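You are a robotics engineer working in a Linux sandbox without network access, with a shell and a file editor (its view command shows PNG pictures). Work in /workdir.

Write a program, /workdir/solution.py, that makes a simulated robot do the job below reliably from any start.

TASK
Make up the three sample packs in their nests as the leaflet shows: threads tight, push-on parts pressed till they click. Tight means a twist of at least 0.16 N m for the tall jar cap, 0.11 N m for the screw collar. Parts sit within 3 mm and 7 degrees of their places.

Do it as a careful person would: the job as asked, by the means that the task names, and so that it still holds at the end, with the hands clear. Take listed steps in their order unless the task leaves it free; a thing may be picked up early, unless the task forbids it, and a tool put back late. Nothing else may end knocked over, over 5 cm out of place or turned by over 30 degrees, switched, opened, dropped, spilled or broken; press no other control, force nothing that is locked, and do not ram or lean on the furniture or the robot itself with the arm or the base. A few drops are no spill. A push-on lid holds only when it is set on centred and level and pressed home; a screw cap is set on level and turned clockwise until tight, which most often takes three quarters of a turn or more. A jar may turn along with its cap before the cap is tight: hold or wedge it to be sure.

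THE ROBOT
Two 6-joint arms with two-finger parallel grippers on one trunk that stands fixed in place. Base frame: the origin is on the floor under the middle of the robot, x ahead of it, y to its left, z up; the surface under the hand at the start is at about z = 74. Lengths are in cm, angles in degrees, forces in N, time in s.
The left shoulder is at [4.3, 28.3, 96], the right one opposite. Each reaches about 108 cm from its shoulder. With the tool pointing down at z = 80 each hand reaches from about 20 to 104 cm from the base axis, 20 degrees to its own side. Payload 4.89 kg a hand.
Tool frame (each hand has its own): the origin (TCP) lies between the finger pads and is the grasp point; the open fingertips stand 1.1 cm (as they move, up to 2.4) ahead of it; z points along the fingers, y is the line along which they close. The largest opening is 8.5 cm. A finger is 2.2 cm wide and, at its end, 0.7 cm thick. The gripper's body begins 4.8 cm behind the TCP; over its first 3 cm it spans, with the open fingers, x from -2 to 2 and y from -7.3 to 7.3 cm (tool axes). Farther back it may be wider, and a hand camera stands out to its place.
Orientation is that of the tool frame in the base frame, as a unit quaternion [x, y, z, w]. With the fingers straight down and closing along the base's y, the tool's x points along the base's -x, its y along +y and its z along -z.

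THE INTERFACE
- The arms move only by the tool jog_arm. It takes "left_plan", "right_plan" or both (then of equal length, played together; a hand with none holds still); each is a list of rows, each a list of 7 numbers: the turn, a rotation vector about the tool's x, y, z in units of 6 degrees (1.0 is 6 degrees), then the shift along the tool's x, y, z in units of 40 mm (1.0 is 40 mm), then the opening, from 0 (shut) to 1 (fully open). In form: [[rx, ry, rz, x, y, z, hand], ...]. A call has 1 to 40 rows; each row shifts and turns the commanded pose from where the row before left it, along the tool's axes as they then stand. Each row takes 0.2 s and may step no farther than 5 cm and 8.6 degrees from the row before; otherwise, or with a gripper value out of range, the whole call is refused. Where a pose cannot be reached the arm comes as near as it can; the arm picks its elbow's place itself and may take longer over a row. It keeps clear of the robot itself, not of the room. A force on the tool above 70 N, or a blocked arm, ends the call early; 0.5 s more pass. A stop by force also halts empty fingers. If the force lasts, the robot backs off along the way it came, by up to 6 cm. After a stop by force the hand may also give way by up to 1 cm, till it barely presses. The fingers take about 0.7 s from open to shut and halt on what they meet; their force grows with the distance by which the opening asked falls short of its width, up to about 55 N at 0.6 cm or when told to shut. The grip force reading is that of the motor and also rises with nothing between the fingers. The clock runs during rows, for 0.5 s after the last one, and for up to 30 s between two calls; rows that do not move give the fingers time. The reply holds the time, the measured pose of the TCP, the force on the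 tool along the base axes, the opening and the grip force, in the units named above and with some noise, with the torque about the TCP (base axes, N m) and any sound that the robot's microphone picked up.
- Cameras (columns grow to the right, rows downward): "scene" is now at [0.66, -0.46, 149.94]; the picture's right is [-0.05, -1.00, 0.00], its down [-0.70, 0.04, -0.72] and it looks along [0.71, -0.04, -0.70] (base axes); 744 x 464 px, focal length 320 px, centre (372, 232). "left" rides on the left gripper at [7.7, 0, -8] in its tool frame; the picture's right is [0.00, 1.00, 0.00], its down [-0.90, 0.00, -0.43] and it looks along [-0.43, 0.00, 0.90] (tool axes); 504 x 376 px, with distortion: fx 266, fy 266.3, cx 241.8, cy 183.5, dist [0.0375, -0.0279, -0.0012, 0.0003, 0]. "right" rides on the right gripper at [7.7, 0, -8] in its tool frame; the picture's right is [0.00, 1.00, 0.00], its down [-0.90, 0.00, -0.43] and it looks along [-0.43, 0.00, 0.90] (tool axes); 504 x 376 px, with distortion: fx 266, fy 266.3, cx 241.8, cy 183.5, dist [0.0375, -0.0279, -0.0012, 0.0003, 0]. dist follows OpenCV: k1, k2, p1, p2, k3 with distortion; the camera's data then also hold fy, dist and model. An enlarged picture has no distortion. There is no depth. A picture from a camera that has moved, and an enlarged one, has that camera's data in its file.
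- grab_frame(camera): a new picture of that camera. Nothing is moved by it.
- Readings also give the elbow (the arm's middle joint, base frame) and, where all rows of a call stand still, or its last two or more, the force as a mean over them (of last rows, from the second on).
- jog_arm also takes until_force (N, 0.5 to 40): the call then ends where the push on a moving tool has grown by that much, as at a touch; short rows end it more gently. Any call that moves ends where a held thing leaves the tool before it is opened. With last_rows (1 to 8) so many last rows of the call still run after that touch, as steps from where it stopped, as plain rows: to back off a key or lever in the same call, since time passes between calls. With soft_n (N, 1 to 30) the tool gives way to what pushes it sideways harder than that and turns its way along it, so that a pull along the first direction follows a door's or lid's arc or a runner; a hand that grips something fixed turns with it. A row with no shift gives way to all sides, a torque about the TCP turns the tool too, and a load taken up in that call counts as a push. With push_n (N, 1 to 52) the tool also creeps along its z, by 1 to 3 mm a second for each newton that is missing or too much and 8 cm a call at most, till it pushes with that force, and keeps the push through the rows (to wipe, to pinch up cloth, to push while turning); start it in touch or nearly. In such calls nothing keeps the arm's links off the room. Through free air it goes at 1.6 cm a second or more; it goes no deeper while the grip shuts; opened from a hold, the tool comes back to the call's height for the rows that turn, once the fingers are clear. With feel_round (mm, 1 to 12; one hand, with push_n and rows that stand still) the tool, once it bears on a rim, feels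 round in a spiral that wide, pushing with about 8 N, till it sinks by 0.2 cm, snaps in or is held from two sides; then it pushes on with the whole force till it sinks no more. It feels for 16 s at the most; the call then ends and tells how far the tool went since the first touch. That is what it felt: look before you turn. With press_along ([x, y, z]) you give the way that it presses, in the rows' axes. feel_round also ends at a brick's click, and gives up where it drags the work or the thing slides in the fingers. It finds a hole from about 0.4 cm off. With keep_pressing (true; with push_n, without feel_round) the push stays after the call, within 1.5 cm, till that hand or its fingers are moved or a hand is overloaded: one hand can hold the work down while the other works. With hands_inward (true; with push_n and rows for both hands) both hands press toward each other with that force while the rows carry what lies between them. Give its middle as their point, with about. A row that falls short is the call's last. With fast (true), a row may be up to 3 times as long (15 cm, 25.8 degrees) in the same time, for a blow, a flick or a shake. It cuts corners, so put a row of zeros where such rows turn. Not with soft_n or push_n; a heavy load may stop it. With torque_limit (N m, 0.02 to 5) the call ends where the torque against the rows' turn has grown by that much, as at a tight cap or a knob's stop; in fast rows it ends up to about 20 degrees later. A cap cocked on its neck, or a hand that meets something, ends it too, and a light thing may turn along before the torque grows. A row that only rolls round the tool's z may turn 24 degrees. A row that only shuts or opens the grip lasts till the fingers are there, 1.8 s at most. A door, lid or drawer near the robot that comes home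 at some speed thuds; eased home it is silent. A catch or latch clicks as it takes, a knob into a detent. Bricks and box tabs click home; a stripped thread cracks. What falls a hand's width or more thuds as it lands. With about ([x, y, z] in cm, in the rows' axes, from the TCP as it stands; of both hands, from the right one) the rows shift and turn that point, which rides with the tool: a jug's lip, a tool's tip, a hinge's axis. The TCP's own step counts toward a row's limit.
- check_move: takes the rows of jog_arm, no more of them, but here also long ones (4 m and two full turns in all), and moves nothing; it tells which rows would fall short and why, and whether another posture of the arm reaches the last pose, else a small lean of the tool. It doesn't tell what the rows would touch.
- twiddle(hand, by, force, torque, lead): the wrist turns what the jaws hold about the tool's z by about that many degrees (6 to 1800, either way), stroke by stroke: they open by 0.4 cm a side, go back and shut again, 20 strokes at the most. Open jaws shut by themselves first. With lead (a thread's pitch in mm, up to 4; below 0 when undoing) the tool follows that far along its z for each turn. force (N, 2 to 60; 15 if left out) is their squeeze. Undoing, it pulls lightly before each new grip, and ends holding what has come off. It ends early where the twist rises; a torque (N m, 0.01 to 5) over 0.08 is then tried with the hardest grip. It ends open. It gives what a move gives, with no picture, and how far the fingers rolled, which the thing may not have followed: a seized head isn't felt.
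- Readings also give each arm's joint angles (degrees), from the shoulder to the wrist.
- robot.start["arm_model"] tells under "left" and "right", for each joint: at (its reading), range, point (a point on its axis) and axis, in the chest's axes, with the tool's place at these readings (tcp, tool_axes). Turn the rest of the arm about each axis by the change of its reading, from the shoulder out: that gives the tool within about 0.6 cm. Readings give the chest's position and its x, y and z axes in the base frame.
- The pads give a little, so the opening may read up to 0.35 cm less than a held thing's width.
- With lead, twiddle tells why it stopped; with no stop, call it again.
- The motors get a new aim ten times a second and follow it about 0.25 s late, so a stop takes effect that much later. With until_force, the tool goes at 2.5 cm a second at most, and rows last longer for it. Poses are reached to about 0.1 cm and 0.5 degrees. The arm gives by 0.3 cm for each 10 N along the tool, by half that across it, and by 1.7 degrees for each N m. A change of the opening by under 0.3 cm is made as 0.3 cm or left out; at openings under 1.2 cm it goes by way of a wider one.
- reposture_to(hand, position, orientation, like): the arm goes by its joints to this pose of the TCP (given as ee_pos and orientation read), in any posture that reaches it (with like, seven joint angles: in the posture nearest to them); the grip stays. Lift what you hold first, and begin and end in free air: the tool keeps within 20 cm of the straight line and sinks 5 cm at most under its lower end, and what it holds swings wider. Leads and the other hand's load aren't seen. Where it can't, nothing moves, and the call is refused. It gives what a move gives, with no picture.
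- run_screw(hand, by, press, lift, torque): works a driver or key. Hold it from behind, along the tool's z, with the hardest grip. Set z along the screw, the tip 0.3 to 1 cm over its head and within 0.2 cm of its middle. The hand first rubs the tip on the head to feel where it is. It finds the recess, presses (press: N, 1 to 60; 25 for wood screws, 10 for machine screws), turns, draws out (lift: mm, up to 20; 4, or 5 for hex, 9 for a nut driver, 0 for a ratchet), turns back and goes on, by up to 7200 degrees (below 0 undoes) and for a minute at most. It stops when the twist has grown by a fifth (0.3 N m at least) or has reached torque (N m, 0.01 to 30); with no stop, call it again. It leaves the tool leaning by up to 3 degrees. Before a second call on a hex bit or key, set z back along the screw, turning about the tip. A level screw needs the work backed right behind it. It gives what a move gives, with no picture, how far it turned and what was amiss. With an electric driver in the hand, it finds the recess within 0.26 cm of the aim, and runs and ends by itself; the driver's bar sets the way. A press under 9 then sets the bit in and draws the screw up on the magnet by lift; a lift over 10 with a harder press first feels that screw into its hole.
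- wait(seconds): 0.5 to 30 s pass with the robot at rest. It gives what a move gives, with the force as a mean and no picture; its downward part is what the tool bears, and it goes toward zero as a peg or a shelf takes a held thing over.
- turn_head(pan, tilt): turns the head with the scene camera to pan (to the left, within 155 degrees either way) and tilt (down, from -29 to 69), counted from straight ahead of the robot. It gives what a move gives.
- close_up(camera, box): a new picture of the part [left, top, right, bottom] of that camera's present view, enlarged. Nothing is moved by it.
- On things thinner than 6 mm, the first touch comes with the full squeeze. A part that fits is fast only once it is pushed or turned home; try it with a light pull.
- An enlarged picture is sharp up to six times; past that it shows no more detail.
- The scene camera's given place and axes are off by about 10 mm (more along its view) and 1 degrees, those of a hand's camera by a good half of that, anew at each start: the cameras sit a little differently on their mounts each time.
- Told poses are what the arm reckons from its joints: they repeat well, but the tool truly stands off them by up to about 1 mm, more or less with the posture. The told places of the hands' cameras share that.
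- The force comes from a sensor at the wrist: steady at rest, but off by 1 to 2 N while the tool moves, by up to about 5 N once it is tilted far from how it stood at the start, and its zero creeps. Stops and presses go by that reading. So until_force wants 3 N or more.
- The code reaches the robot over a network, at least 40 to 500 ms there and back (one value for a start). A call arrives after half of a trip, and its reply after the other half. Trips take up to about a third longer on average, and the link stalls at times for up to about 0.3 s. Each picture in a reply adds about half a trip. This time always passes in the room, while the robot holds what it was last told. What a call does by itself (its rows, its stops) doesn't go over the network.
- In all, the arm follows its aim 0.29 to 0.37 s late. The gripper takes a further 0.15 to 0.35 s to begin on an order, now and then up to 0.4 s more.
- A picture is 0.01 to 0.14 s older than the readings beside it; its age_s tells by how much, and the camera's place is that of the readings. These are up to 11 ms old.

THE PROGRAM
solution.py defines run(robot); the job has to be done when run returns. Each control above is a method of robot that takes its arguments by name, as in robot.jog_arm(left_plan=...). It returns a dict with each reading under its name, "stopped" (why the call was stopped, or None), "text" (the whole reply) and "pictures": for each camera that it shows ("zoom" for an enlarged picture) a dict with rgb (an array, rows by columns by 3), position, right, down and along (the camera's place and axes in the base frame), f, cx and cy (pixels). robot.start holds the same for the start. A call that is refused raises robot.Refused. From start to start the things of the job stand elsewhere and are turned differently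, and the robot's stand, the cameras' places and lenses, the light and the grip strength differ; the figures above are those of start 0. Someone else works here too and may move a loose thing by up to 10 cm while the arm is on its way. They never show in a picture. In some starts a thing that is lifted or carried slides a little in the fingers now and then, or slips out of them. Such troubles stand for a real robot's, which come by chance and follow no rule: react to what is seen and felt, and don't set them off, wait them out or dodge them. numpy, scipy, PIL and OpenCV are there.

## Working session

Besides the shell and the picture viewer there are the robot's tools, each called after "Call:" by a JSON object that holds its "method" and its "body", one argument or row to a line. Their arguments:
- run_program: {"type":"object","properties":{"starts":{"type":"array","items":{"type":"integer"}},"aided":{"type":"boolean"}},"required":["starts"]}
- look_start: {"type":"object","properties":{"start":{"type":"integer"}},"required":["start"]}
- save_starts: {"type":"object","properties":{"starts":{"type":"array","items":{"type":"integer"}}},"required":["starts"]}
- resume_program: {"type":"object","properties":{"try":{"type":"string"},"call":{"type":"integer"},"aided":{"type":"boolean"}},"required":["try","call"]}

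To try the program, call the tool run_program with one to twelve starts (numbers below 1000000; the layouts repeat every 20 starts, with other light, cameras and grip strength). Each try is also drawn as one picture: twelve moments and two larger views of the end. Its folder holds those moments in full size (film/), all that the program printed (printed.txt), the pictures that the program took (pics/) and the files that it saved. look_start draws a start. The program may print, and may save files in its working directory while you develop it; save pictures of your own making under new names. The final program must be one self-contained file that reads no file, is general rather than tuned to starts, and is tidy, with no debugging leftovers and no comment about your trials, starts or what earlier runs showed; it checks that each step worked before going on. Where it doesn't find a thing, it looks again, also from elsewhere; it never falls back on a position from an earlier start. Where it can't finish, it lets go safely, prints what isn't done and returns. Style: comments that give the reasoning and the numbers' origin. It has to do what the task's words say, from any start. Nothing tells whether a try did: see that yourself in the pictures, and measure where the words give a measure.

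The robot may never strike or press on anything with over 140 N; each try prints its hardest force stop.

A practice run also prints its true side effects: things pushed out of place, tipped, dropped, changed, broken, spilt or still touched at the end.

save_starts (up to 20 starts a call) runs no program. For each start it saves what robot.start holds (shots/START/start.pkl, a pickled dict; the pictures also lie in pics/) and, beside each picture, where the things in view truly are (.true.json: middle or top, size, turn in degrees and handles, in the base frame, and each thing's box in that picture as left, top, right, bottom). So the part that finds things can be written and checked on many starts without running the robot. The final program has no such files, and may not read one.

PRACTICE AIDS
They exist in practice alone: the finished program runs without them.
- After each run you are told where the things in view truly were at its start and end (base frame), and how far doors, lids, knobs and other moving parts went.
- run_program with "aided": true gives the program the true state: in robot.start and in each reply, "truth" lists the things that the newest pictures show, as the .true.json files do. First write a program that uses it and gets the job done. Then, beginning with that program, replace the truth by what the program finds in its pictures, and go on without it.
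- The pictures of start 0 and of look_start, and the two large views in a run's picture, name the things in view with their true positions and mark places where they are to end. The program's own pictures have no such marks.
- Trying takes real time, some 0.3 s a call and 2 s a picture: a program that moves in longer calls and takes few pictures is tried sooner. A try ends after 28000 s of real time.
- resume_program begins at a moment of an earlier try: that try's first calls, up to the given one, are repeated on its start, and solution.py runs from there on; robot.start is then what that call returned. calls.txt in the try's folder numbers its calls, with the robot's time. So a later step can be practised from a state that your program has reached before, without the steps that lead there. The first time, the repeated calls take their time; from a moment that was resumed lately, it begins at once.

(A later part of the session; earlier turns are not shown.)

Call:
{"method": "resume_program", "body": {
  "try": "009_start0",
  "call": 207,
  "aided": true
}}

```text
start 0: the program ran to its end; ended at 408 s after 51 calls; force stops 0; side effects: none; picture: runs/010_start0/film.png
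truly, at the start (base frame, cm): square jar middle [65.2, -4.5, 76.3], turned -47.0 degrees; refill pod middle [73.9, 32.5, 76.2], turned -28.0 degrees; sealing disc middle [97.5, 39.3, 75.0], turned -149.0 degrees; square bottle middle [94.3, -22.4, 78.0], turned 22.0 degrees; dip tube pump middle [82.9, -17.7, 79.2], turned -65.0 degrees; airless barrel middle [79.3, -39.3, 77.9], turned 155.0 degrees; follower piston middle [69.5, -13.6, 74.8], turned 4.0 degrees; tall jar cap middle [60.9, 15.8, 75.5], turned 42.0 degrees; screw collar middle [59.8, -22.8, 74.9], turned 29.0 degrees; spout head middle [86.1, -32.6, 75.0], turned 25.0 degrees; airless pump middle [72.5, -45.2, 75.8], turned 143.0 degrees; airless actuator middle [90.5, 40.4, 74.8], turned 143.0 degrees; blue overcap middle [85.5, 32.0, 75.5], turned 84.0 degrees; dip tube stand middle [82.9, -17.7, 77.6], turned -65.0 degrees
truly, at the end (base frame, cm): square jar middle [78.5, 9.6, 77.7], turned -92.0 degrees; refill pod middle [78.5, 9.6, 78.2], turned -31.0 degrees; sealing disc middle [78.5, 9.5, 80.7], turned -151.0 degrees; square bottle middle [78.5, 1.0, 79.4], turned -92.0 degrees; dip tube pump middle [78.5, 1.0, 81.4], turned -67.0 degrees; airless barrel middle [78.5, -7.6, 79.3], turned -86.0 degrees; tall jar cap middle [78.5, 9.6, 80.6], turned -20.0 degrees; screw collar middle [78.5, 1.0, 83.0], turned 97.0 degrees; spout head middle [86.1, -32.6, 75.0], turned 25.0 degrees; airless pump middle [78.5, -7.6, 84.1], turned 143.0 degrees; blue overcap middle [85.5, 32.0, 75.5], turned 84.0 degrees; dip tube stand middle [82.9, -17.7, 77.6], turned -65.0 degrees
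 
100.0 0.32 [0.0, 0.4, 0.8] 79.12 
98.2 0.32 [0.0, 0.6, 0.7] 79.12 
96.1 0.31 [0.1, 0.6, 0.3] 79.12 
94.4 0.32 [0.1, 0.6, 0.2] 79.12 
93.1 0.76 [0.2, 0.2, 0.4] 79.12 
92.4 1.72 [-0.2, 0.2, 0.3] 79.12 
85.4 0.98 [0.0, 0.1, 0.4] 79.11 
78.6 0.59 [0.0, -0.1, 0.6] 79.11 
73.8 1.16 [-0.3, 3.3, 0.8] 79.12 
68.1 1.3 [-1.6, 0.2, 0.7] 79.12 
61.2 0.84 [-0.5, 0.6, 0.4] 79.11 
54.8 0.69 [2.0, 2.3, 0.3] 79.11 
  open: xy [-0.04 -0.02] foot 82.13 F [-0.2, 0.5, 0.2] M [-0.07, -0.02, 0.0] gap 6.92 t 362.1 
  truth [('re jar', [-0.0, 8.6], 75.4, -92.0, 0), ('ll pod', [-0.0, 8.6], 76.0, -31.0, 0), ('g disc', [-0.0, 8.5], 79.7, -151.0, 0), ('bottle', [-0.0, 0.0], 75.4, -92.0, 0), ('e pump', [-0.0, 0.0], 76.9, -67.0, 0), ('barrel', [-0.0, -8.6], 75.4, -86.0, 0), ('ar cap', [-0.0, 8.6], 79.1, -20.0, 0), ('collar', [-0.0, 0.0], 82.3, -9.0, 0), ('s pump', [-0.0, -8.6], 82.2, 143.0, 0)]
  precise [([0.0, 0.0, -0.04], [-0.1, -0.1, 0.1])]
  shut: xy [-0.02  0.06] foot 82.22 F [-0.5, 0.6, 0.2] M [-0.09, -0.12, 0.02] gap 3.08 t 376.1 
  turn: xy [-0.03  0.02] foot 82.09 F [-0.9, -1.7, 2.8] M [-0.12, -0.11, 0.02] gap 3.08 t 381.6 
137.5
  wait: xy [-0.03  0.03] foot 82.09 F [-0.5, -1.6, 3.0] M [-0.17, -0.07, 0.02] gap 3.08 t 382.7 
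139.6 0.02 [-0.1, -0.3, 3.1] 82.09 
141.5 0.02 [-1.5, -2.0, 3.7] 82.09 
143.2 0.02 [-0.8, -0.6, 2.8] 82.09 
145.2 0.03 [-0.5, -0.6, 2.8] 82.09 
147.3 0.02 [-0.3, -0.8, 3.2] 82.08 
149.4 0.02 [-0.4, -0.2, 3.2] 82.08 
151.4 0.03 [-0.1, -0.2, 3.1] 82.08 
153.2 0.02 [-0.4, -0.7, 3.3] 82.08 
159.2 0.03 [-0.3, -0.3, 3.0] 82.07 
165.1 0.06 [-0.6, -0.7, 3.4] 82.07 
171.1 0.1 [-0.7, -1.1, 3.1] 82.06 
175.1 0.13 [-2.3, -0.5, 3.1] 82.06 
175.1 0.13 [-2.8, 1.3, 2.9] 82.06 right hand out of reach, approached as far as the arm can: row 1 (row 1: joint 6 at its end (1 is at the shoulder); short by 0.1 cm and 6.0 degrees)
175.2 0.13 [-2.4, 3.3, 3.0] 82.05 right hand out of reach, approached as far as the arm can: row 1 (row 1: joint 6 at its end (1 is at the shoulder); short by 0.1 cm and 6.0 degrees)
  open: xy [-0.03 -0.08] foot 85.02 F [-0.4, 0.3, -0.2] M [-0.06, -0.08, -0.01] gap 4.48 t 402.1 
  truth [('re jar', [-0.0, 8.6], 75.4, -92.0, 0), ('ll pod', [-0.0, 8.6], 76.0, -31.0, 0), ('g disc', [-0.0, 8.5], 79.7, -151.0, 0), ('bottle', [-0.0, 0.0], 75.4, -92.0, 0), ('e pump', [-0.0, 0.0], 76.9, -67.0, 0), ('barrel', [-0.0, -8.6], 75.4, -86.0, 0), ('ar cap', [-0.0, 8.6], 79.1, -20.0, 0), ('collar', [-0.0, 0.0], 82.1, 97.0, 0), ('s pump', [-0.0, -8.6], 82.2, 143.0, 0)]
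```

```bash
cd /workdir; grep -v -e zoom -e precise runs/010_start0/printed.txt | grep -v truth | cut -c1-260 | head -24
```

```text
  shut: xy [0.02 0.02] foot 79.15 F [0.1, 0.7, 0.8] M [-0.09, -0.01, 0.02] gap 5.45 t 339.6 
  turn: xy [0.02 0.02] foot 79.12 F [0.4, 0.4, 1.1] M [-0.04, -0.01, -0.24] gap 5.45 t 341.2 stopped in row 5 (left hand): the torque grew by the amount asked; the commanded pose is now the measured one
104.5
  wait: xy [0.02 0.02] foot 79.12 F [-0.3, 0.6, 0.9] M [-0.08, -0.05, -0.24] gap 5.45 t 342.3 
103.5 0.02 [-0.4, 0.5, 0.8] 79.12 
101.7 0.04 [-0.2, 0.6, 0.5] 79.12 
100.0 0.32 [0.0, 0.4, 0.8] 79.12 
98.2 0.32 [0.0, 0.6, 0.7] 79.12 
96.1 0.31 [0.1, 0.6, 0.3] 79.12 
94.4 0.32 [0.1, 0.6, 0.2] 79.12 
93.1 0.76 [0.2, 0.2, 0.4] 79.12 
92.4 1.72 [-0.2, 0.2, 0.3] 79.12 
85.4 0.98 [0.0, 0.1, 0.4] 79.11 
78.6 0.59 [0.0, -0.1, 0.6] 79.11 
73.8 1.16 [-0.3, 3.3, 0.8] 79.12 
68.1 1.3 [-1.6, 0.2, 0.7] 79.12 
61.2 0.84 [-0.5, 0.6, 0.4] 79.11 
54.8 0.69 [2.0, 2.3, 0.3] 79.11 
  open: xy [-0.04 -0.02] foot 82.13 F [-0.2, 0.5, 0.2] M [-0.07, -0.02, 0.0] gap 6.92 t 362.1 
  shut: xy [-0.02  0.06] foot 82.22 F [-0.5, 0.6, 0.2] M [-0.09, -0.12, 0.02] gap 3.08 t 376.1 
  turn: xy [-0.03  0.02] foot 82.09 F [-0.9, -1.7, 2.8] M [-0.12, -0.11, 0.02] gap 3.08 t 381.6 
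137.5
  wait: xy [-0.03  0.03] foot 82.09 F [-0.5, -1.6, 3.0] M [-0.17, -0.07, 0.02] gap 3.08 t 382.7 
139.6 0.02 [-0.1, -0.3, 3.1] 82.09 
```

Call:
{"method": "save_starts", "body": {
  "starts": [20,21,22,23,24,25,26,27,28,29,30,31,32,33,34,35,36,37,38,39]
}}

```text
shots/20: start.pkl, pics/000_scene.true.json, pics/000_right.true.json, pics/000_left.true.json
shots/21: start.pkl, pics/000_scene.true.json, pics/000_right.true.json, pics/000_left.true.json
shots/22: start.pkl, pics/000_scene.true.json, pics/000_right.true.json, pics/000_left.true.json
shots/23: start.pkl, pics/000_scene.true.json, pics/000_right.true.json, pics/000_left.true.json
shots/24: start.pkl, pics/000_scene.true.json, pics/000_right.true.json, pics/000_left.true.json
shots/25: start.pkl, pics/000_scene.true.json, pics/000_right.true.json, pics/000_left.true.json
shots/26: start.pkl, pics/000_scene.true.json, pics/000_right.true.json, pics/000_left.true.json
shots/27: start.pkl, pics/000_scene.true.json, pics/000_right.true.json, pics/000_left.true.json
shots/28: start.pkl, pics/000_scene.true.json, pics/000_right.true.json, pics/000_left.true.json
shots/29: start.pkl, pics/000_scene.true.json, pics/000_right.true.json, pics/000_left.true.json
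shots/30: start.pkl, pics/000_scene.true.json, pics/000_right.true.json, pics/000_left.true.json
shots/31: start.pkl, pics/000_scene.true.json, pics/000_right.true.json, pics/000_left.true.json
shots/32: start.pkl, pics/000_scene.true.json, pics/000_right.true.json, pics/000_left.true.json
shots/33: start.pkl, pics/000_scene.true.json, pics/000_right.true.json, pics/000_left.true.json
shots/34: start.pkl, pics/000_scene.true.json, pics/000_right.true.json, pics/000_left.true.json
shots/35: start.pkl, pics/000_scene.true.json, pics/000_right.true.json, pics/000_left.true.json
shots/36: start.pkl, pics/000_scene.true.json, pics/000_right.true.json, pics/000_left.true.json
shots/37: start.pkl, pics/000_scene.true.json, pics/000_right.true.json, pics/000_left.true.json
shots/38: start.pkl, pics/000_scene.true.json, pics/000_right.true.json, pics/000_left.true.json
shots/39: start.pkl, pics/000_scene.true.json, pics/000_right.true.json, pics/000_left.true.json
```

```bash
cd /workdir; grep '97.5 39.3' runs/006_start0/printed.txt | head -3 | cut -c1-120; cat > /tmp/a.py <<'EOF'
import json,pickle,numpy as np,cv2
np.set_printoptions(precision=2,suppress=True,linewidth=170)
acc={}; mats=[]
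for s in range(40):
    d=pickle.load(open(f'/workdir/shots/{s}/start.pkl','rb'))
    for c in ('left','right','scene'):
        im=cv2.GaussianBlur(d['pictures'][c]['rgb'].astype(np.float32),(0,0),.7); L=np.log(im+6)
        F=np.stack([L[...,0]-L[...,1],L[...,2]-L[...,1],L[...,1]],-1)
        g=(F[...,0]<-.18)&(F[...,1]<0.03)&(F[...,0]>-.7)
        if c=='scene': g[:170]=0; g[330:]=0
        m=np.median(F[g],0); mats.append(np.r_[m,F[g].std(0)]); F=F-m
        if c=='scene': continue
        for t in json.load(open(f'/workdir/shots/{s}/pics/000_{c}.true.json'))['things']:
            x0,y0,x1,y1=t['box']; w=x1-x0;h=y1-y0
            if min(w,h)<12 or y1>300 or x0<3 or x1>500: continue
            acc.setdefault(t['name'],[]).append(F[y0+h//3:y1-h//3,x0+w//3:x1-w//3].reshape(-1,3))
        acc.setdefault('mat',[]).append(F[g][::300])
mats=np.array(mats); print('mat',np.percentile(mats,[0,10,50,90,100],axis=0))
im=np.full((700,1400,3),255,np.uint8); rng=np.random.default_rng(1)
cols={'square jar':(200,120,255),'refill pod':(180,200,0),'sealing disc':(150,150,150),'square bottle':(0,60,140),'airless barrel':(230,170,100),'follower piston':(200,0,0),'tall jar cap':(0,190,220),'screw collar':(0,130,130),'spout head':(0,0,0),'airless pump':(255,0,255),'airless actuator':(90,90,90),'blue overcap':(255,100,0),'dip tube stand':(0,0,255),'mat':(0,160,0)}
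for n,l in acc.items():
    a=np.vstack(l); print(n,len(l),np.percentile(a,[5,50,95],axis=0).T.ravel())
    if n not in cols: continue
    for p in a[rng.integers(len(a),size=1200)]:
        cv2.circle(im,(int(350+p[0]*220),int(400-p[1]*220)),1,cols[n],-1)
        cv2.circle(im,(int(1050+p[0]*220),int(250-p[2]*170)),1,cols[n],-1)
cv2.imwrite('/tmp/a.png',im)
EOF
python3 /tmp/a.py
```

```text
go left [97.5 39.3 92. ] err [-1.29 -0.36 -0.02] [ 0.   -0.23  0.11] F [-0.4, 0.1, -0.1] gap 3.4 0.1 None t 84.0 []
zoom left [97.5 39.3 75. ] [178, 106, 312, 206] 3.77 times; it has an f, cx and cy of its own 1003.0
zoom left [97.5 39.3 75. ] [115, 138, 365, 325] 2.03 times; it has an f, cx and cy of its own 538.9Traceback (most recent call last):
  File "/tmp/a.py", line 14, in <module>
    x0,y0,x1,y1=t['box']; w=x1-x0;h=y1-y0
                ~^^^^^^^
KeyError: 'box'
```

View /tmp/a.png

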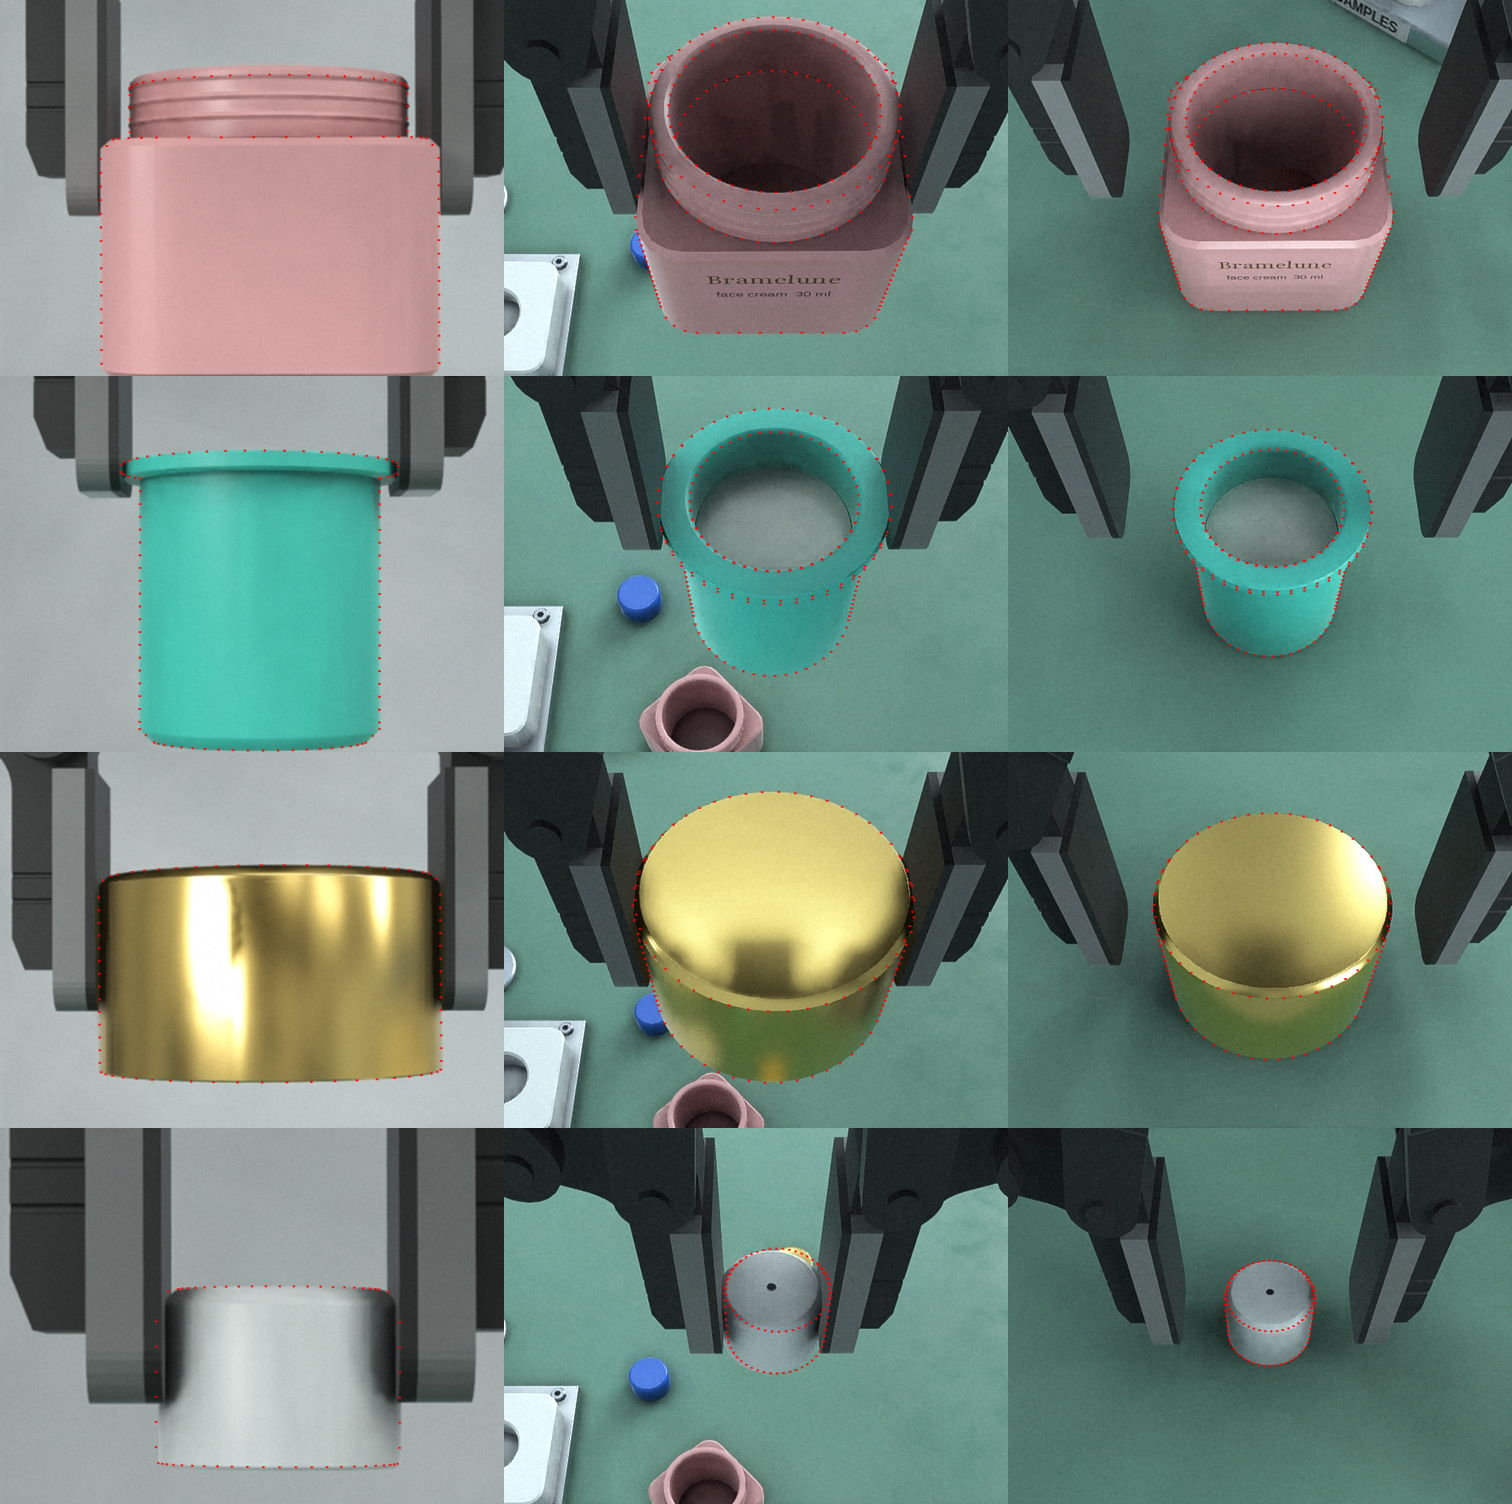

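```bash
cd /workdir; ls; ls dev runs shots | head -100; wc -l dev/*.py; cat dev/lib0.py
```

```text
dev
pics
runs
shots
solution.py
start0
dev:
exp1.py
lib0.py
mont.py
shapefit.py
vis.py

runs:
002_start0
003_start0
004_start0
005_start0
006_start0
007_start0
008_start0
009_start0
010_start0

shots:
0
1
10
11
12
13
14
15
16
17
18
19
2
20
21
22
23
24
25
26
27
28
29
3
30
31
32
33
34
35
36
37
38
39
4
5
6
7
8
9
   53 dev/exp1.py
   63 dev/lib0.py
   17 dev/mont.py
   65 dev/shapefit.py
  149 dev/vis.py
  347 total
import numpy as np, cv2, pickle, time
from scipy.spatial.transform import Rotation as Rot
DOWN = np.diag([-1.0, 1.0, -1.0])
def rz(d): return Rot.from_euler('z', d, degrees=True).as_matrix()
def ry(d): return Rot.from_euler('y', d, degrees=True).as_matrix()
def rx(d): return Rot.from_euler('x', d, degrees=True).as_matrix()
class Bot:
    def __init__(s, robot):
        s.r = robot; s.last = robot.start; s.open = {'left':1.0,'right':1.0}
    def pose(s, h):
        return np.array(s.last[h+'_ee_pos']), Rot.from_quat(s.last[h+'_orientation']).as_matrix()
    def rows(s, h, p1, R1, grip=None, step=4.0, astep=8.0, start=None):
        p0, R0 = start or s.pose(h)
        if grip is None: grip = s.open[h]
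        rv = Rot.from_matrix(R0.T @ R1).as_rotvec()
        n = max(1, int(np.ceil(max(np.linalg.norm(p1-p0)/step, np.degrees(np.linalg.norm(rv))/astep))))
        out = []
        for i in range(n):
            Ri = R0 @ Rot.from_rotvec(rv*i/n).as_matrix()
            d = Ri.T @ (p1-p0)/n
            out.append([*map(float,np.degrees(rv)/n/6), *map(float,d/4), float(grip)])
        return out
    def jog(s, h, rows, **k):
        for i in range(0,len(rows),40):
            s.last = s.r.jog_arm(**{h+'_plan':rows[i:i+40]}, **k)
        s.open[h] = rows[-1][6]
        return s.last
    def go(s, h, p, R=None, grip=None, step=4.0, astep=8.0, **k):
        if R is None: R = s.pose(h)[1]
        r = s.jog(h, s.rows(h, np.array(p,float), R, grip, step, astep), **k)
        q, Q = s.pose(h)
        print('go', h, np.round(p,2), 'err', np.round(q-p,2), np.round(np.degrees(Rot.from_matrix(Q@R.T).as_rotvec()),2), 'F', r[h+'_force'], 'gap', r[h+'_finger_gap'], r[h+'_gripper_force'], r['stopped'], 't', r['time'], list(r.get('pictures',{})))
        return r
def project(pic, P):
    d = np.atleast_2d(P) - np.array(pic['position'])
    z = d @ np.array(pic['along']); x = d @ np.array(pic['right'])/z; y = d @ np.array(pic['down'])/z
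    if 'dist' in pic:
        k1,k2,p1,p2,k3 = pic['dist']; r2 = x*x+y*y; g = 1+k1*r2+k2*r2*r2+k3*r2**3
        x, y = x*g+2*p1*x*y+p2*(r2+2*x*x), y*g+p1*(r2+2*y*y)+2*p2*x*y
    return np.stack([pic['f']*x+pic['cx'], pic.get('fy',pic['f'])*y+pic['cy']], -1)
def handcam(b, h):
    p, R = b.pose(h)
    return dict(position=p+R@np.array([7.7,0,-8]), right=R@np.array([0,1.,0]), down=R@np.array([-0.903,0,-0.43]), along=R@np.array([-0.43,0,0.903]), f=266., fy=266.3, cx=241.8, cy=183.5, dist=[0.0375,-0.0279,-0.0012,0.0003,0])
def zoom_at(b, h, P, half):
    c = handcam(b,h); u = project(c,P)[0]; z = (np.array(P)-c['position'])@c['along']; w = half*266/z
    box = [int(u[0]-w*1.34), int(u[1]-w), int(u[0]+w*1.34), int(u[1]+w)]
    r = b.r.close_up(camera=h, box=box)
    print('zoom', h, P, box, r['text'], r['pictures']['zoom']['f'])
    return r['pictures']['zoom']
CAM_T = np.array([7.7,0,-8.]); CAM_A = np.array([-0.43,0,0.903])
def view_pose(P, dist, yaw, lean):
    R = rz(yaw) @ ry(lean) @ DOWN
    return np.array(P) - dist*(R@CAM_A) - R@CAM_T, R
def settle(b,h,n=2):
    r = b.jog(h, [[0,0,0,0,0,0,b.open[h]]]*n); return r
SHOTS=[]
def keep(b,h,pic,tag):
    p,R = b.pose(h)
    SHOTS.append(dict(pic=pic,hand=h,p=p,R=R,tag=tag,joints=b.last[h+'_joint angles'],gap=b.last[h+'_finger_gap']))
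    pickle.dump(SHOTS,open('shots.pkl','wb'))
def tip(g): return 1.1+np.sqrt(5.75**2-(3.7-(8.53-g)/2)**2)-4.4
def zoom_tool(b,h,P,half):
    p,R=b.pose(h); return zoom_at(b,h,p+R@np.array(P),half)
```

```bash
cd /workdir; cat dev/vis.py; cat dev/exp1.py; cat dev/mont.py
```

```text
import numpy as np, cv2, pickle
from scipy.spatial.transform import Rotation as Rot
from scipy.ndimage import map_coordinates
def rz(d): return Rot.from_euler('z', d, degrees=True).as_matrix()
def rv(v): return Rot.from_rotvec(np.radians(v)).as_matrix()
def frame(R=np.eye(3), p=(0,0,0)):
    T=np.eye(4); T[:3,:3]=R; T[:3,3]=p; return T
def inv(T): return frame(T[:3,:3].T, -T[:3,:3].T@T[:3,3])
def app(T,P): return np.asarray(P)@T[:3,:3].T+T[:3,3]
def nudge(v): return frame(rv(v[3:6]), v[:3])
class View:
    def __init__(s,pic,fix=np.eye(4),off=0.5):
        R=Rot.from_matrix(np.column_stack([pic['right'],pic['down'],pic['along']])).as_matrix()
        s.told=frame(R,pic['position']); s.T=s.told@fix
        s.f=pic['f']; s.c=np.array([pic['cx'],pic['cy']])-off; s.rgb=pic['rgb']
        s.img=cv2.GaussianBlur(np.sqrt(s.rgb.astype(np.float32)+8),(0,0),1.0)
    def pix(s,C): return s.f*C[...,:2]/C[...,2:]+s.c
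    def project(s,P): return s.pix(app(inv(s.T),P))
    def sample(s,uv):
        return cv2.remap(s.img,uv[...,0].astype(np.float32),uv[...,1].astype(np.float32),cv2.INTER_CUBIC,borderMode=cv2.BORDER_REPLICATE)
    def edge_near(s,uv,n,reach):
        k=np.arange(-reach-1.5,reach+1.51,0.5)
        a=s.sample(uv[:,None]+k[None,:,None]*n[:,None])
        g=np.linalg.norm(a[:,4:]-a[:,:-4],axis=2); k=k[2:-2]
        peak=(g[:,1:-1]>=g[:,:-2])&(g[:,1:-1]>g[:,2:])
        sc=np.minimum(g[:,1:-1],1.5+0.2*g[:,1:-1])*peak*np.exp(-0.5*(k[1:-1]/reach)**2)
        j=sc.argmax(1)+1; i=np.arange(len(j))
        l,m,r=g[i,j-1],g[i,j],g[i,j+1]
        d=k[j]+0.25*(l-r)/np.minimum(l-2*m+r,-1e-6)
        ok=(sc.max(1)>0)&(uv>3).all(1)&(uv<np.array(s.rgb.shape[1::-1])-4).all(1)
        return d,m*ok
def outline(half,corner,n=64):
    """rounded square, n columns of normals plus the four straight sides"""
    a=(np.arange(n//4+1)/(n//4)*90)[None]+np.arange(4)[:,None]*90
    a=np.radians(a); mid=np.radians(45+90*np.arange(4))[:,None]
    e=(half-corner)*2**.5
    return np.stack([corner*np.cos(a)+e*np.cos(mid),corner*np.sin(a)+e*np.sin(mid)],-1).reshape(-1,2)
def resample(poly,step,closed=True):
    if closed: poly=np.vstack([poly,poly[:1]])
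    L=np.r_[0,np.cumsum(np.linalg.norm(np.diff(poly,axis=0),axis=1))]
    return L
def draw(v,P,col=(255,0,0),sc=2,im=None):
    if im is None: im=cv2.resize(v.rgb,None,fx=sc,fy=sc,interpolation=cv2.INTER_CUBIC)
    for u in (v.project(P)+.5)*sc-.5:
        if abs(u).max()<5000: cv2.circle(im,tuple(np.int32(np.round(u*16))),8,col,-1,cv2.LINE_AA,4)
    return im
MOUNT=frame(Rot.from_matrix(np.column_stack([[0,1,0],[-0.903,0,-0.43],[-0.43,0,0.903]])).as_matrix(),[7.7,0,-8])
def ring(half,corner,z,at=(0,0),n=24,m=8):
    """points and tangents"""
    P=[];T=[]
    for q in range(4):
        R=rz(90*q); e=half-corner; p=[];t=[]
        if e>1e-6:
            for u in np.linspace(-e,e,m+2)[1:-1]: p.append([half,u,z]); t.append([0,1,0])
        if corner>1e-6:
            k=n//4 if e<1e-6 else 3
            for a in np.radians((np.arange(k)+.5)/k*90):
                p.append([e+corner*np.cos(a),e+corner*np.sin(a),z]); t.append([-np.sin(a),np.cos(a),0])
        P.append(np.array(p)@R.T);T.append(np.array(t)@R.T)
    return np.vstack(P)+[*at,0],np.vstack(T)
def fit(model,x,views,reaches,prior=None,verbose=False,eps=1e-4,centre=None):
    """model(x,k)->(P,T) in camera k's frame"""
    x=np.array(x,float); x0=x.copy() if centre is None else centre
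    for reach in reaches:
        J=[];r=[];W=[];K=[]
        for k,v in enumerate(views):
            P,T=model(x,k); uv=v.pix(P); t=v.pix(P+0.01*T)-uv; t/=np.linalg.norm(t,axis=1,keepdims=True)+1e-12
            n=t[:,::-1]*[1,-1]
            d,g=v.edge_near(uv,n,reach)
            J.append(np.stack([((v.pix(model(x+eps*e,k)[0])-uv)*n).sum(1)/eps for e in np.eye(len(x))],1)); r.append(d); W.append(np.clip(g/1.0,0,1)*(g>0.25)); K.append(np.full(len(d),k))
        J=np.vstack(J);r=np.hstack(r);W=np.hstack(W);K=np.hstack(K)
        dx=np.zeros(len(x)); L=np.diag(1/np.array(prior,float)**2) if prior is not None else np.eye(len(x))*1e-6
        for it in range(6):
            e=r-J@dx; w=W/(1+(e/(0.3+reach*0.15*(1 if it>1 else 3)))**2)**2
            H=J.T@(J*w[:,None])+L; dx=np.linalg.solve(H,J.T@(w*r)-L@(x-x0))
        x+=dx
    e=r-J@dx
    if verbose: print('med abs',[round(float(np.median(abs(e[(K==k)&(W>0)]))),2) for k in range(len(views))])
    return x,np.sqrt(np.diag(np.linalg.inv(H)))*0.4,e,W,K
class Piece:
    """profile: (r, z, fillet) counter-clockwise; corner: radius of a square's corners"""
    def __init__(s, profile, corner=None, place=np.eye(4)):
        pts=[];crease=[]
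        n=len(profile)
        for i,q in enumerate(profile):
            p=np.array(q[:2],float); rad=q[2] if len(q)>2 else 0
            a=np.array(profile[i-1][:2])-p; b=np.array(profile[(i+1)%n][:2])-p
            a=a/np.linalg.norm(a); b=b/np.linalg.norm(b)
            if rad>0:
                for k,t in enumerate(np.radians([0,22.5,45,67.5,90])):
                    pts.append(p+rad*(a*(1-np.sin(t))+b*(1-np.cos(t)))); crease.append(k==2)
            elif rad<0:
                pts+= [p-rad*a,p-rad*b]; crease+=[False,False]
            else:
                pts.append(p); crease.append(p[0]>0 and a[0]*b[1]-a[1]*b[0]<-0.7)
        s.prof=np.array(pts+pts[:1]); s.crease=np.array(crease); s.place=place
        s.R=s.prof[:,0].max(); s.e=0 if corner is None else s.R-corner
        s.lo=s.prof[:,1].min(); s.hi=s.prof[:,1].max()
        if corner is None:
            a=np.radians(np.arange(49)*7.5); s.dir=np.stack([np.cos(a),np.sin(a)],1); s.base=0*s.dir
        else:
            a=[];base=[]
            for q in range(4):
                R=rz(90*q)[:2,:2]
                for u in np.linspace(-1,1,8)[:-1]: a.append(90*q); base.append(R@[s.e,u*s.e])
                for u in np.arange(5)*18: a.append(90*q+u); base.append(R@[s.e,s.e])
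            a=np.radians(a+a[:1]); s.dir=np.stack([np.cos(a),np.sin(a)],1); s.base=np.array(base+base[:1])
        r=s.prof[:,0][:,None,None]
        xy=np.where(r>s.e, s.base+(r-s.e)*s.dir, s.base*r/max(s.e,1e-9))
        s.V=np.concatenate([xy,np.broadcast_to(s.prof[:,1][:,None,None],xy.shape[:2]+(1,))],2)
        d=np.diff(s.prof,axis=0); d/=np.linalg.norm(d,axis=1,keepdims=True)+1e-12
        s.N=np.concatenate([d[:,1,None,None]*s.dir,np.broadcast_to(-d[:,0,None,None],(len(d),len(s.dir),1))],2)
        g=np.zeros((int((s.hi-s.lo)/.02)+5,int(s.R/.02)+5),np.uint8)
        poly=(s.prof-[0,s.lo])/.02+[0,2]
        cv2.fillPoly(g,[np.int32(np.round(poly))],1)
        s.grid=cv2.erode(g,np.ones((3,3)))>0
    def inside(s,P):
        P=app(inv(s.place),P); q=np.maximum(abs(P[...,:2])-s.e,0)
        i=np.clip(((P[...,2]-s.lo)/.02+2.5).astype(int),0,s.grid.shape[0]-1)
        j=np.clip(((np.hypot(q[...,0],q[...,1])+s.e)/.02+.5).astype(int),0,s.grid.shape[1]-1)
        return s.grid[i,j]
    def edges(s,eye,creases=True):
        """indices: returns P,T,kind"""
        eye=app(inv(s.place),eye)
        F=((eye-s.V[:-1])*s.N).sum(2); front=F>0
        before=np.roll(front,1,0)
        real=(s.prof[:-1,0]>0)[:,None]
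        turn=np.cross(np.roll(s.N[:,0],1,0),s.N[:,0])[:,1]<0
        rim=(front!=before)&real&turn[:,None]
        cre=front&before&s.crease[:,None]&creases
        i,j=np.nonzero((rim|cre)[:,:-1])
        sel=[('r',i,j)]; kind=[np.where(rim[i,j],0,1)]
        ii,jj=np.nonzero((front[:,:-1]!=front[:,1:])&(s.N[:,0,0]>0.3)[:,None]&real)
        I=[];Jj=[];U=[];Tt=[]
        for a,b in zip(ii,jj):
            L=np.linalg.norm(s.prof[a+1]-s.prof[a]); m=int(L/0.2)
            u=F[a,b]/(F[a,b]-F[a,b+1])
            for t in (np.arange(m)+.5)/max(m,1): I.append(a);Jj.append(b);U.append(u);Tt.append(t)
        idx=(i,j,np.array(I,int),np.array(Jj,int),np.array(U)[:,None],np.array(Tt)[:,None])
        return idx,np.r_[kind[0],np.zeros(len(I),int)]
    def at(s,idx):
        i,j,a,b,u,t=idx
        lo=s.V[a,b]*(1-u)+s.V[a,b+1]*u; hi=s.V[a+1,b]*(1-u)+s.V[a+1,b+1]*u
        P=np.vstack([s.V[i,j],lo*(1-t)+hi*t]); T=np.vstack([np.c_[-s.dir[j,1],s.dir[j,0],0*j],hi-lo])
        return app(s.place,P),(T/np.linalg.norm(T,axis=1,keepdims=True))@s.place[:3,:3].T
def visible(pieces,P,eye):
    d=eye-P; d/=np.linalg.norm(d,axis=1,keepdims=True)
    Q=P[:,None]+d[:,None]*np.arange(0.15,9,0.1)[None,:,None]
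    return ~np.any([p.inside(Q).any(1) for p in pieces],0)
import re
NEST=np.array([78.51,0.99]); PITCH=8.6
def note(r):
    t=[l for l in r['text'].split('\n') if not re.match(r'(time|left_|right_|chest|head pan|left joints|right joints)',l)]
    return ' | '.join(t)[:330]
def show(b,h,tag,z0=0):
    r=b.last; p,R=b.pose(h)
    print(f"  {tag}: xy {np.round(p[:2]-b.ref,2)} foot {p[2]-z0:.2f} F {r[h+'_force']} M {r[h+'_wrist_torque']} gap {r[h+'_finger_gap']} t {r['time']}", note(r))
def mv(b,h,p,R,grip=None,step=4.8,astep=8.5,still=0,**k):
    rows=b.rows(h,np.array(p,float),R,grip,step,astep); rows+=[[0]*6+[rows[-1][6]]]*still
    r=b.jog(h,rows,**k)
    if r['stopped'] and 'until_force' not in k: print('  !!',r['stopped'][:100])
    return r
def precise(b,h,p,R,**k):
    mv(b,h,p,R,still=2,**k); o=[]
    for i in range(3):
        q,Q=b.pose(h); e=q-p; a=np.degrees(Rot.from_matrix(Q@R.T).as_rotvec()); o.append((e.round(2).tolist(),a.round(1).tolist()))
        if abs(e[:2]).max()<0.025 and abs(a).max()<.25: break
        mv(b,h,p,R,still=1)
    print('  precise',o)
G={'square jar':('left',5.2,2.6,0),'refill pod':('left',4.4,4.05,0),'sealing disc':('left',1.4,1.15,0),'tall jar cap':('left',5.5,1.0,0),'airless actuator':('left',2.2,0.6,2),'blue overcap':('left',3.5,1.2,2),
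 'square bottle':('right',3.8,4.5,1),'dip tube pump':('right',1.3,6.95,1),'airless barrel':('right',3.4,5.5,2),'follower piston':('right',2.6,0.8,2),'screw collar':('right',3.1,0.6,1),'spout head':('right',1.9,0.6,1),'airless pump':('right',3.4,1.3,2)}
def truth(b,n):
    r=b.r.grab_frame(camera='scene')
    for t in r['truth']:
        if t['name']==n: return t
def report(b):
    r=b.r.grab_frame(camera='scene')
    print('  truth',[(t['name'][-6:],np.round(np.array(t['centre'][:2])-NEST,1).tolist(),t['foot_top_z'][0],t['yaw'],t['tilt']) for t in r['truth'] if abs(t['centre'][0]-NEST[0])<4 and abs(t['centre'][1]-NEST[1])<13])
def fetch(b,T,n,gy,py,zsafe,above):
    h,w,th,k=G[n]; o='right' if h=='left' else 'left'; s=1 if h=='left' else -1
    print(n)
    if abs(b.pose(o)[0][1])<25: mv(b,o,[62,-s*32,96],DOWN)
    t=T[n]; c=np.array(t['centre']); foot=t['foot_top_z'][0]
    if n=='spout head': c[:2]-=0.85*np.array([np.cos(np.radians(t['yaw']-90)),np.sin(np.radians(t['yaw']-90))])
    R=rz(gy)@DOWN; d=th+tip(w); op=min(1,(w+1.6)/8.5)
    mv(b,h,[c[0],c[1],max(90,b.pose(h)[0][2])],R,grip=op)
    mv(b,h,[c[0],c[1],foot+d+1.5],R,still=1)
    mv(b,h,[c[0],c[1],foot+d],R,still=1)
    g=b.pose(h)[0]; d=g[2]-foot; dx=(b.pose(h)[1].T@(c-g))[0]
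    b.jog(h,[[0,0,0,0,0,0,0]])
    mv(b,h,[c[0],c[1],zsafe+d],R)
    R=rz(py)@DOWN; b.ref=NEST+[0,PITCH*(1-k)]; xy=b.ref-dx*R[:2,0]
    mv(b,h,[*xy,zsafe+d],R)
    precise(b,h,np.array([*xy,above+d]),R); show(b,h,'above',d)
    keep(b,h,zoom_tool(b,h,[0,0,d-.5],4),n+' above')
    return h,xy,R,d,op
def lower(b,h,xy,R,d,z,f=5,step=.2):
    mv(b,h,[*xy,z+d],R,step=step,until_force=f); show(b,h,f'lower {f}',d)
def press(b,h,d,f,n=6):
    b.jog(h,[[0]*6+[b.open[h]]]*n,push_n=f); show(b,h,f'press {f}',d)
def leave(b,h,op,z=92):
    b.jog(h,[[0]*6+[op]]); show(b,h,'open'); p,R=b.pose(h); mv(b,h,[p[0],p[1],z],R)
import sys, cv2, numpy as np
# usage: mont.py out cols scale [flip] files...
out=sys.argv[1]; cols=int(sys.argv[2]); sc=float(sys.argv[3]); fs=sys.argv[4:]
flip = fs[0]=='flip'
if flip: fs=fs[1:]
ims=[]
for f in fs:
    im=cv2.imread(f)
    if flip: im=im[::-1,::-1]
    im=cv2.resize(im,None,fx=sc,fy=sc,interpolation=cv2.INTER_CUBIC if sc>1 else cv2.INTER_AREA)
    cv2.putText(im,f.split('/')[-1][:-4],(3,14),0,0.5,(0,255,255),1)
    ims.append(im)
H=max(i.shape[0] for i in ims); W=max(i.shape[1] for i in ims)
rows=(len(ims)+cols-1)//cols
M=np.zeros((rows*H,cols*W,3),np.uint8)
for k,i in enumerate(ims): M[k//cols*H:k//cols*H+i.shape[0],k%cols*W:k%cols*W+i.shape[1]]=i
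cv2.imwrite(out,M)
```

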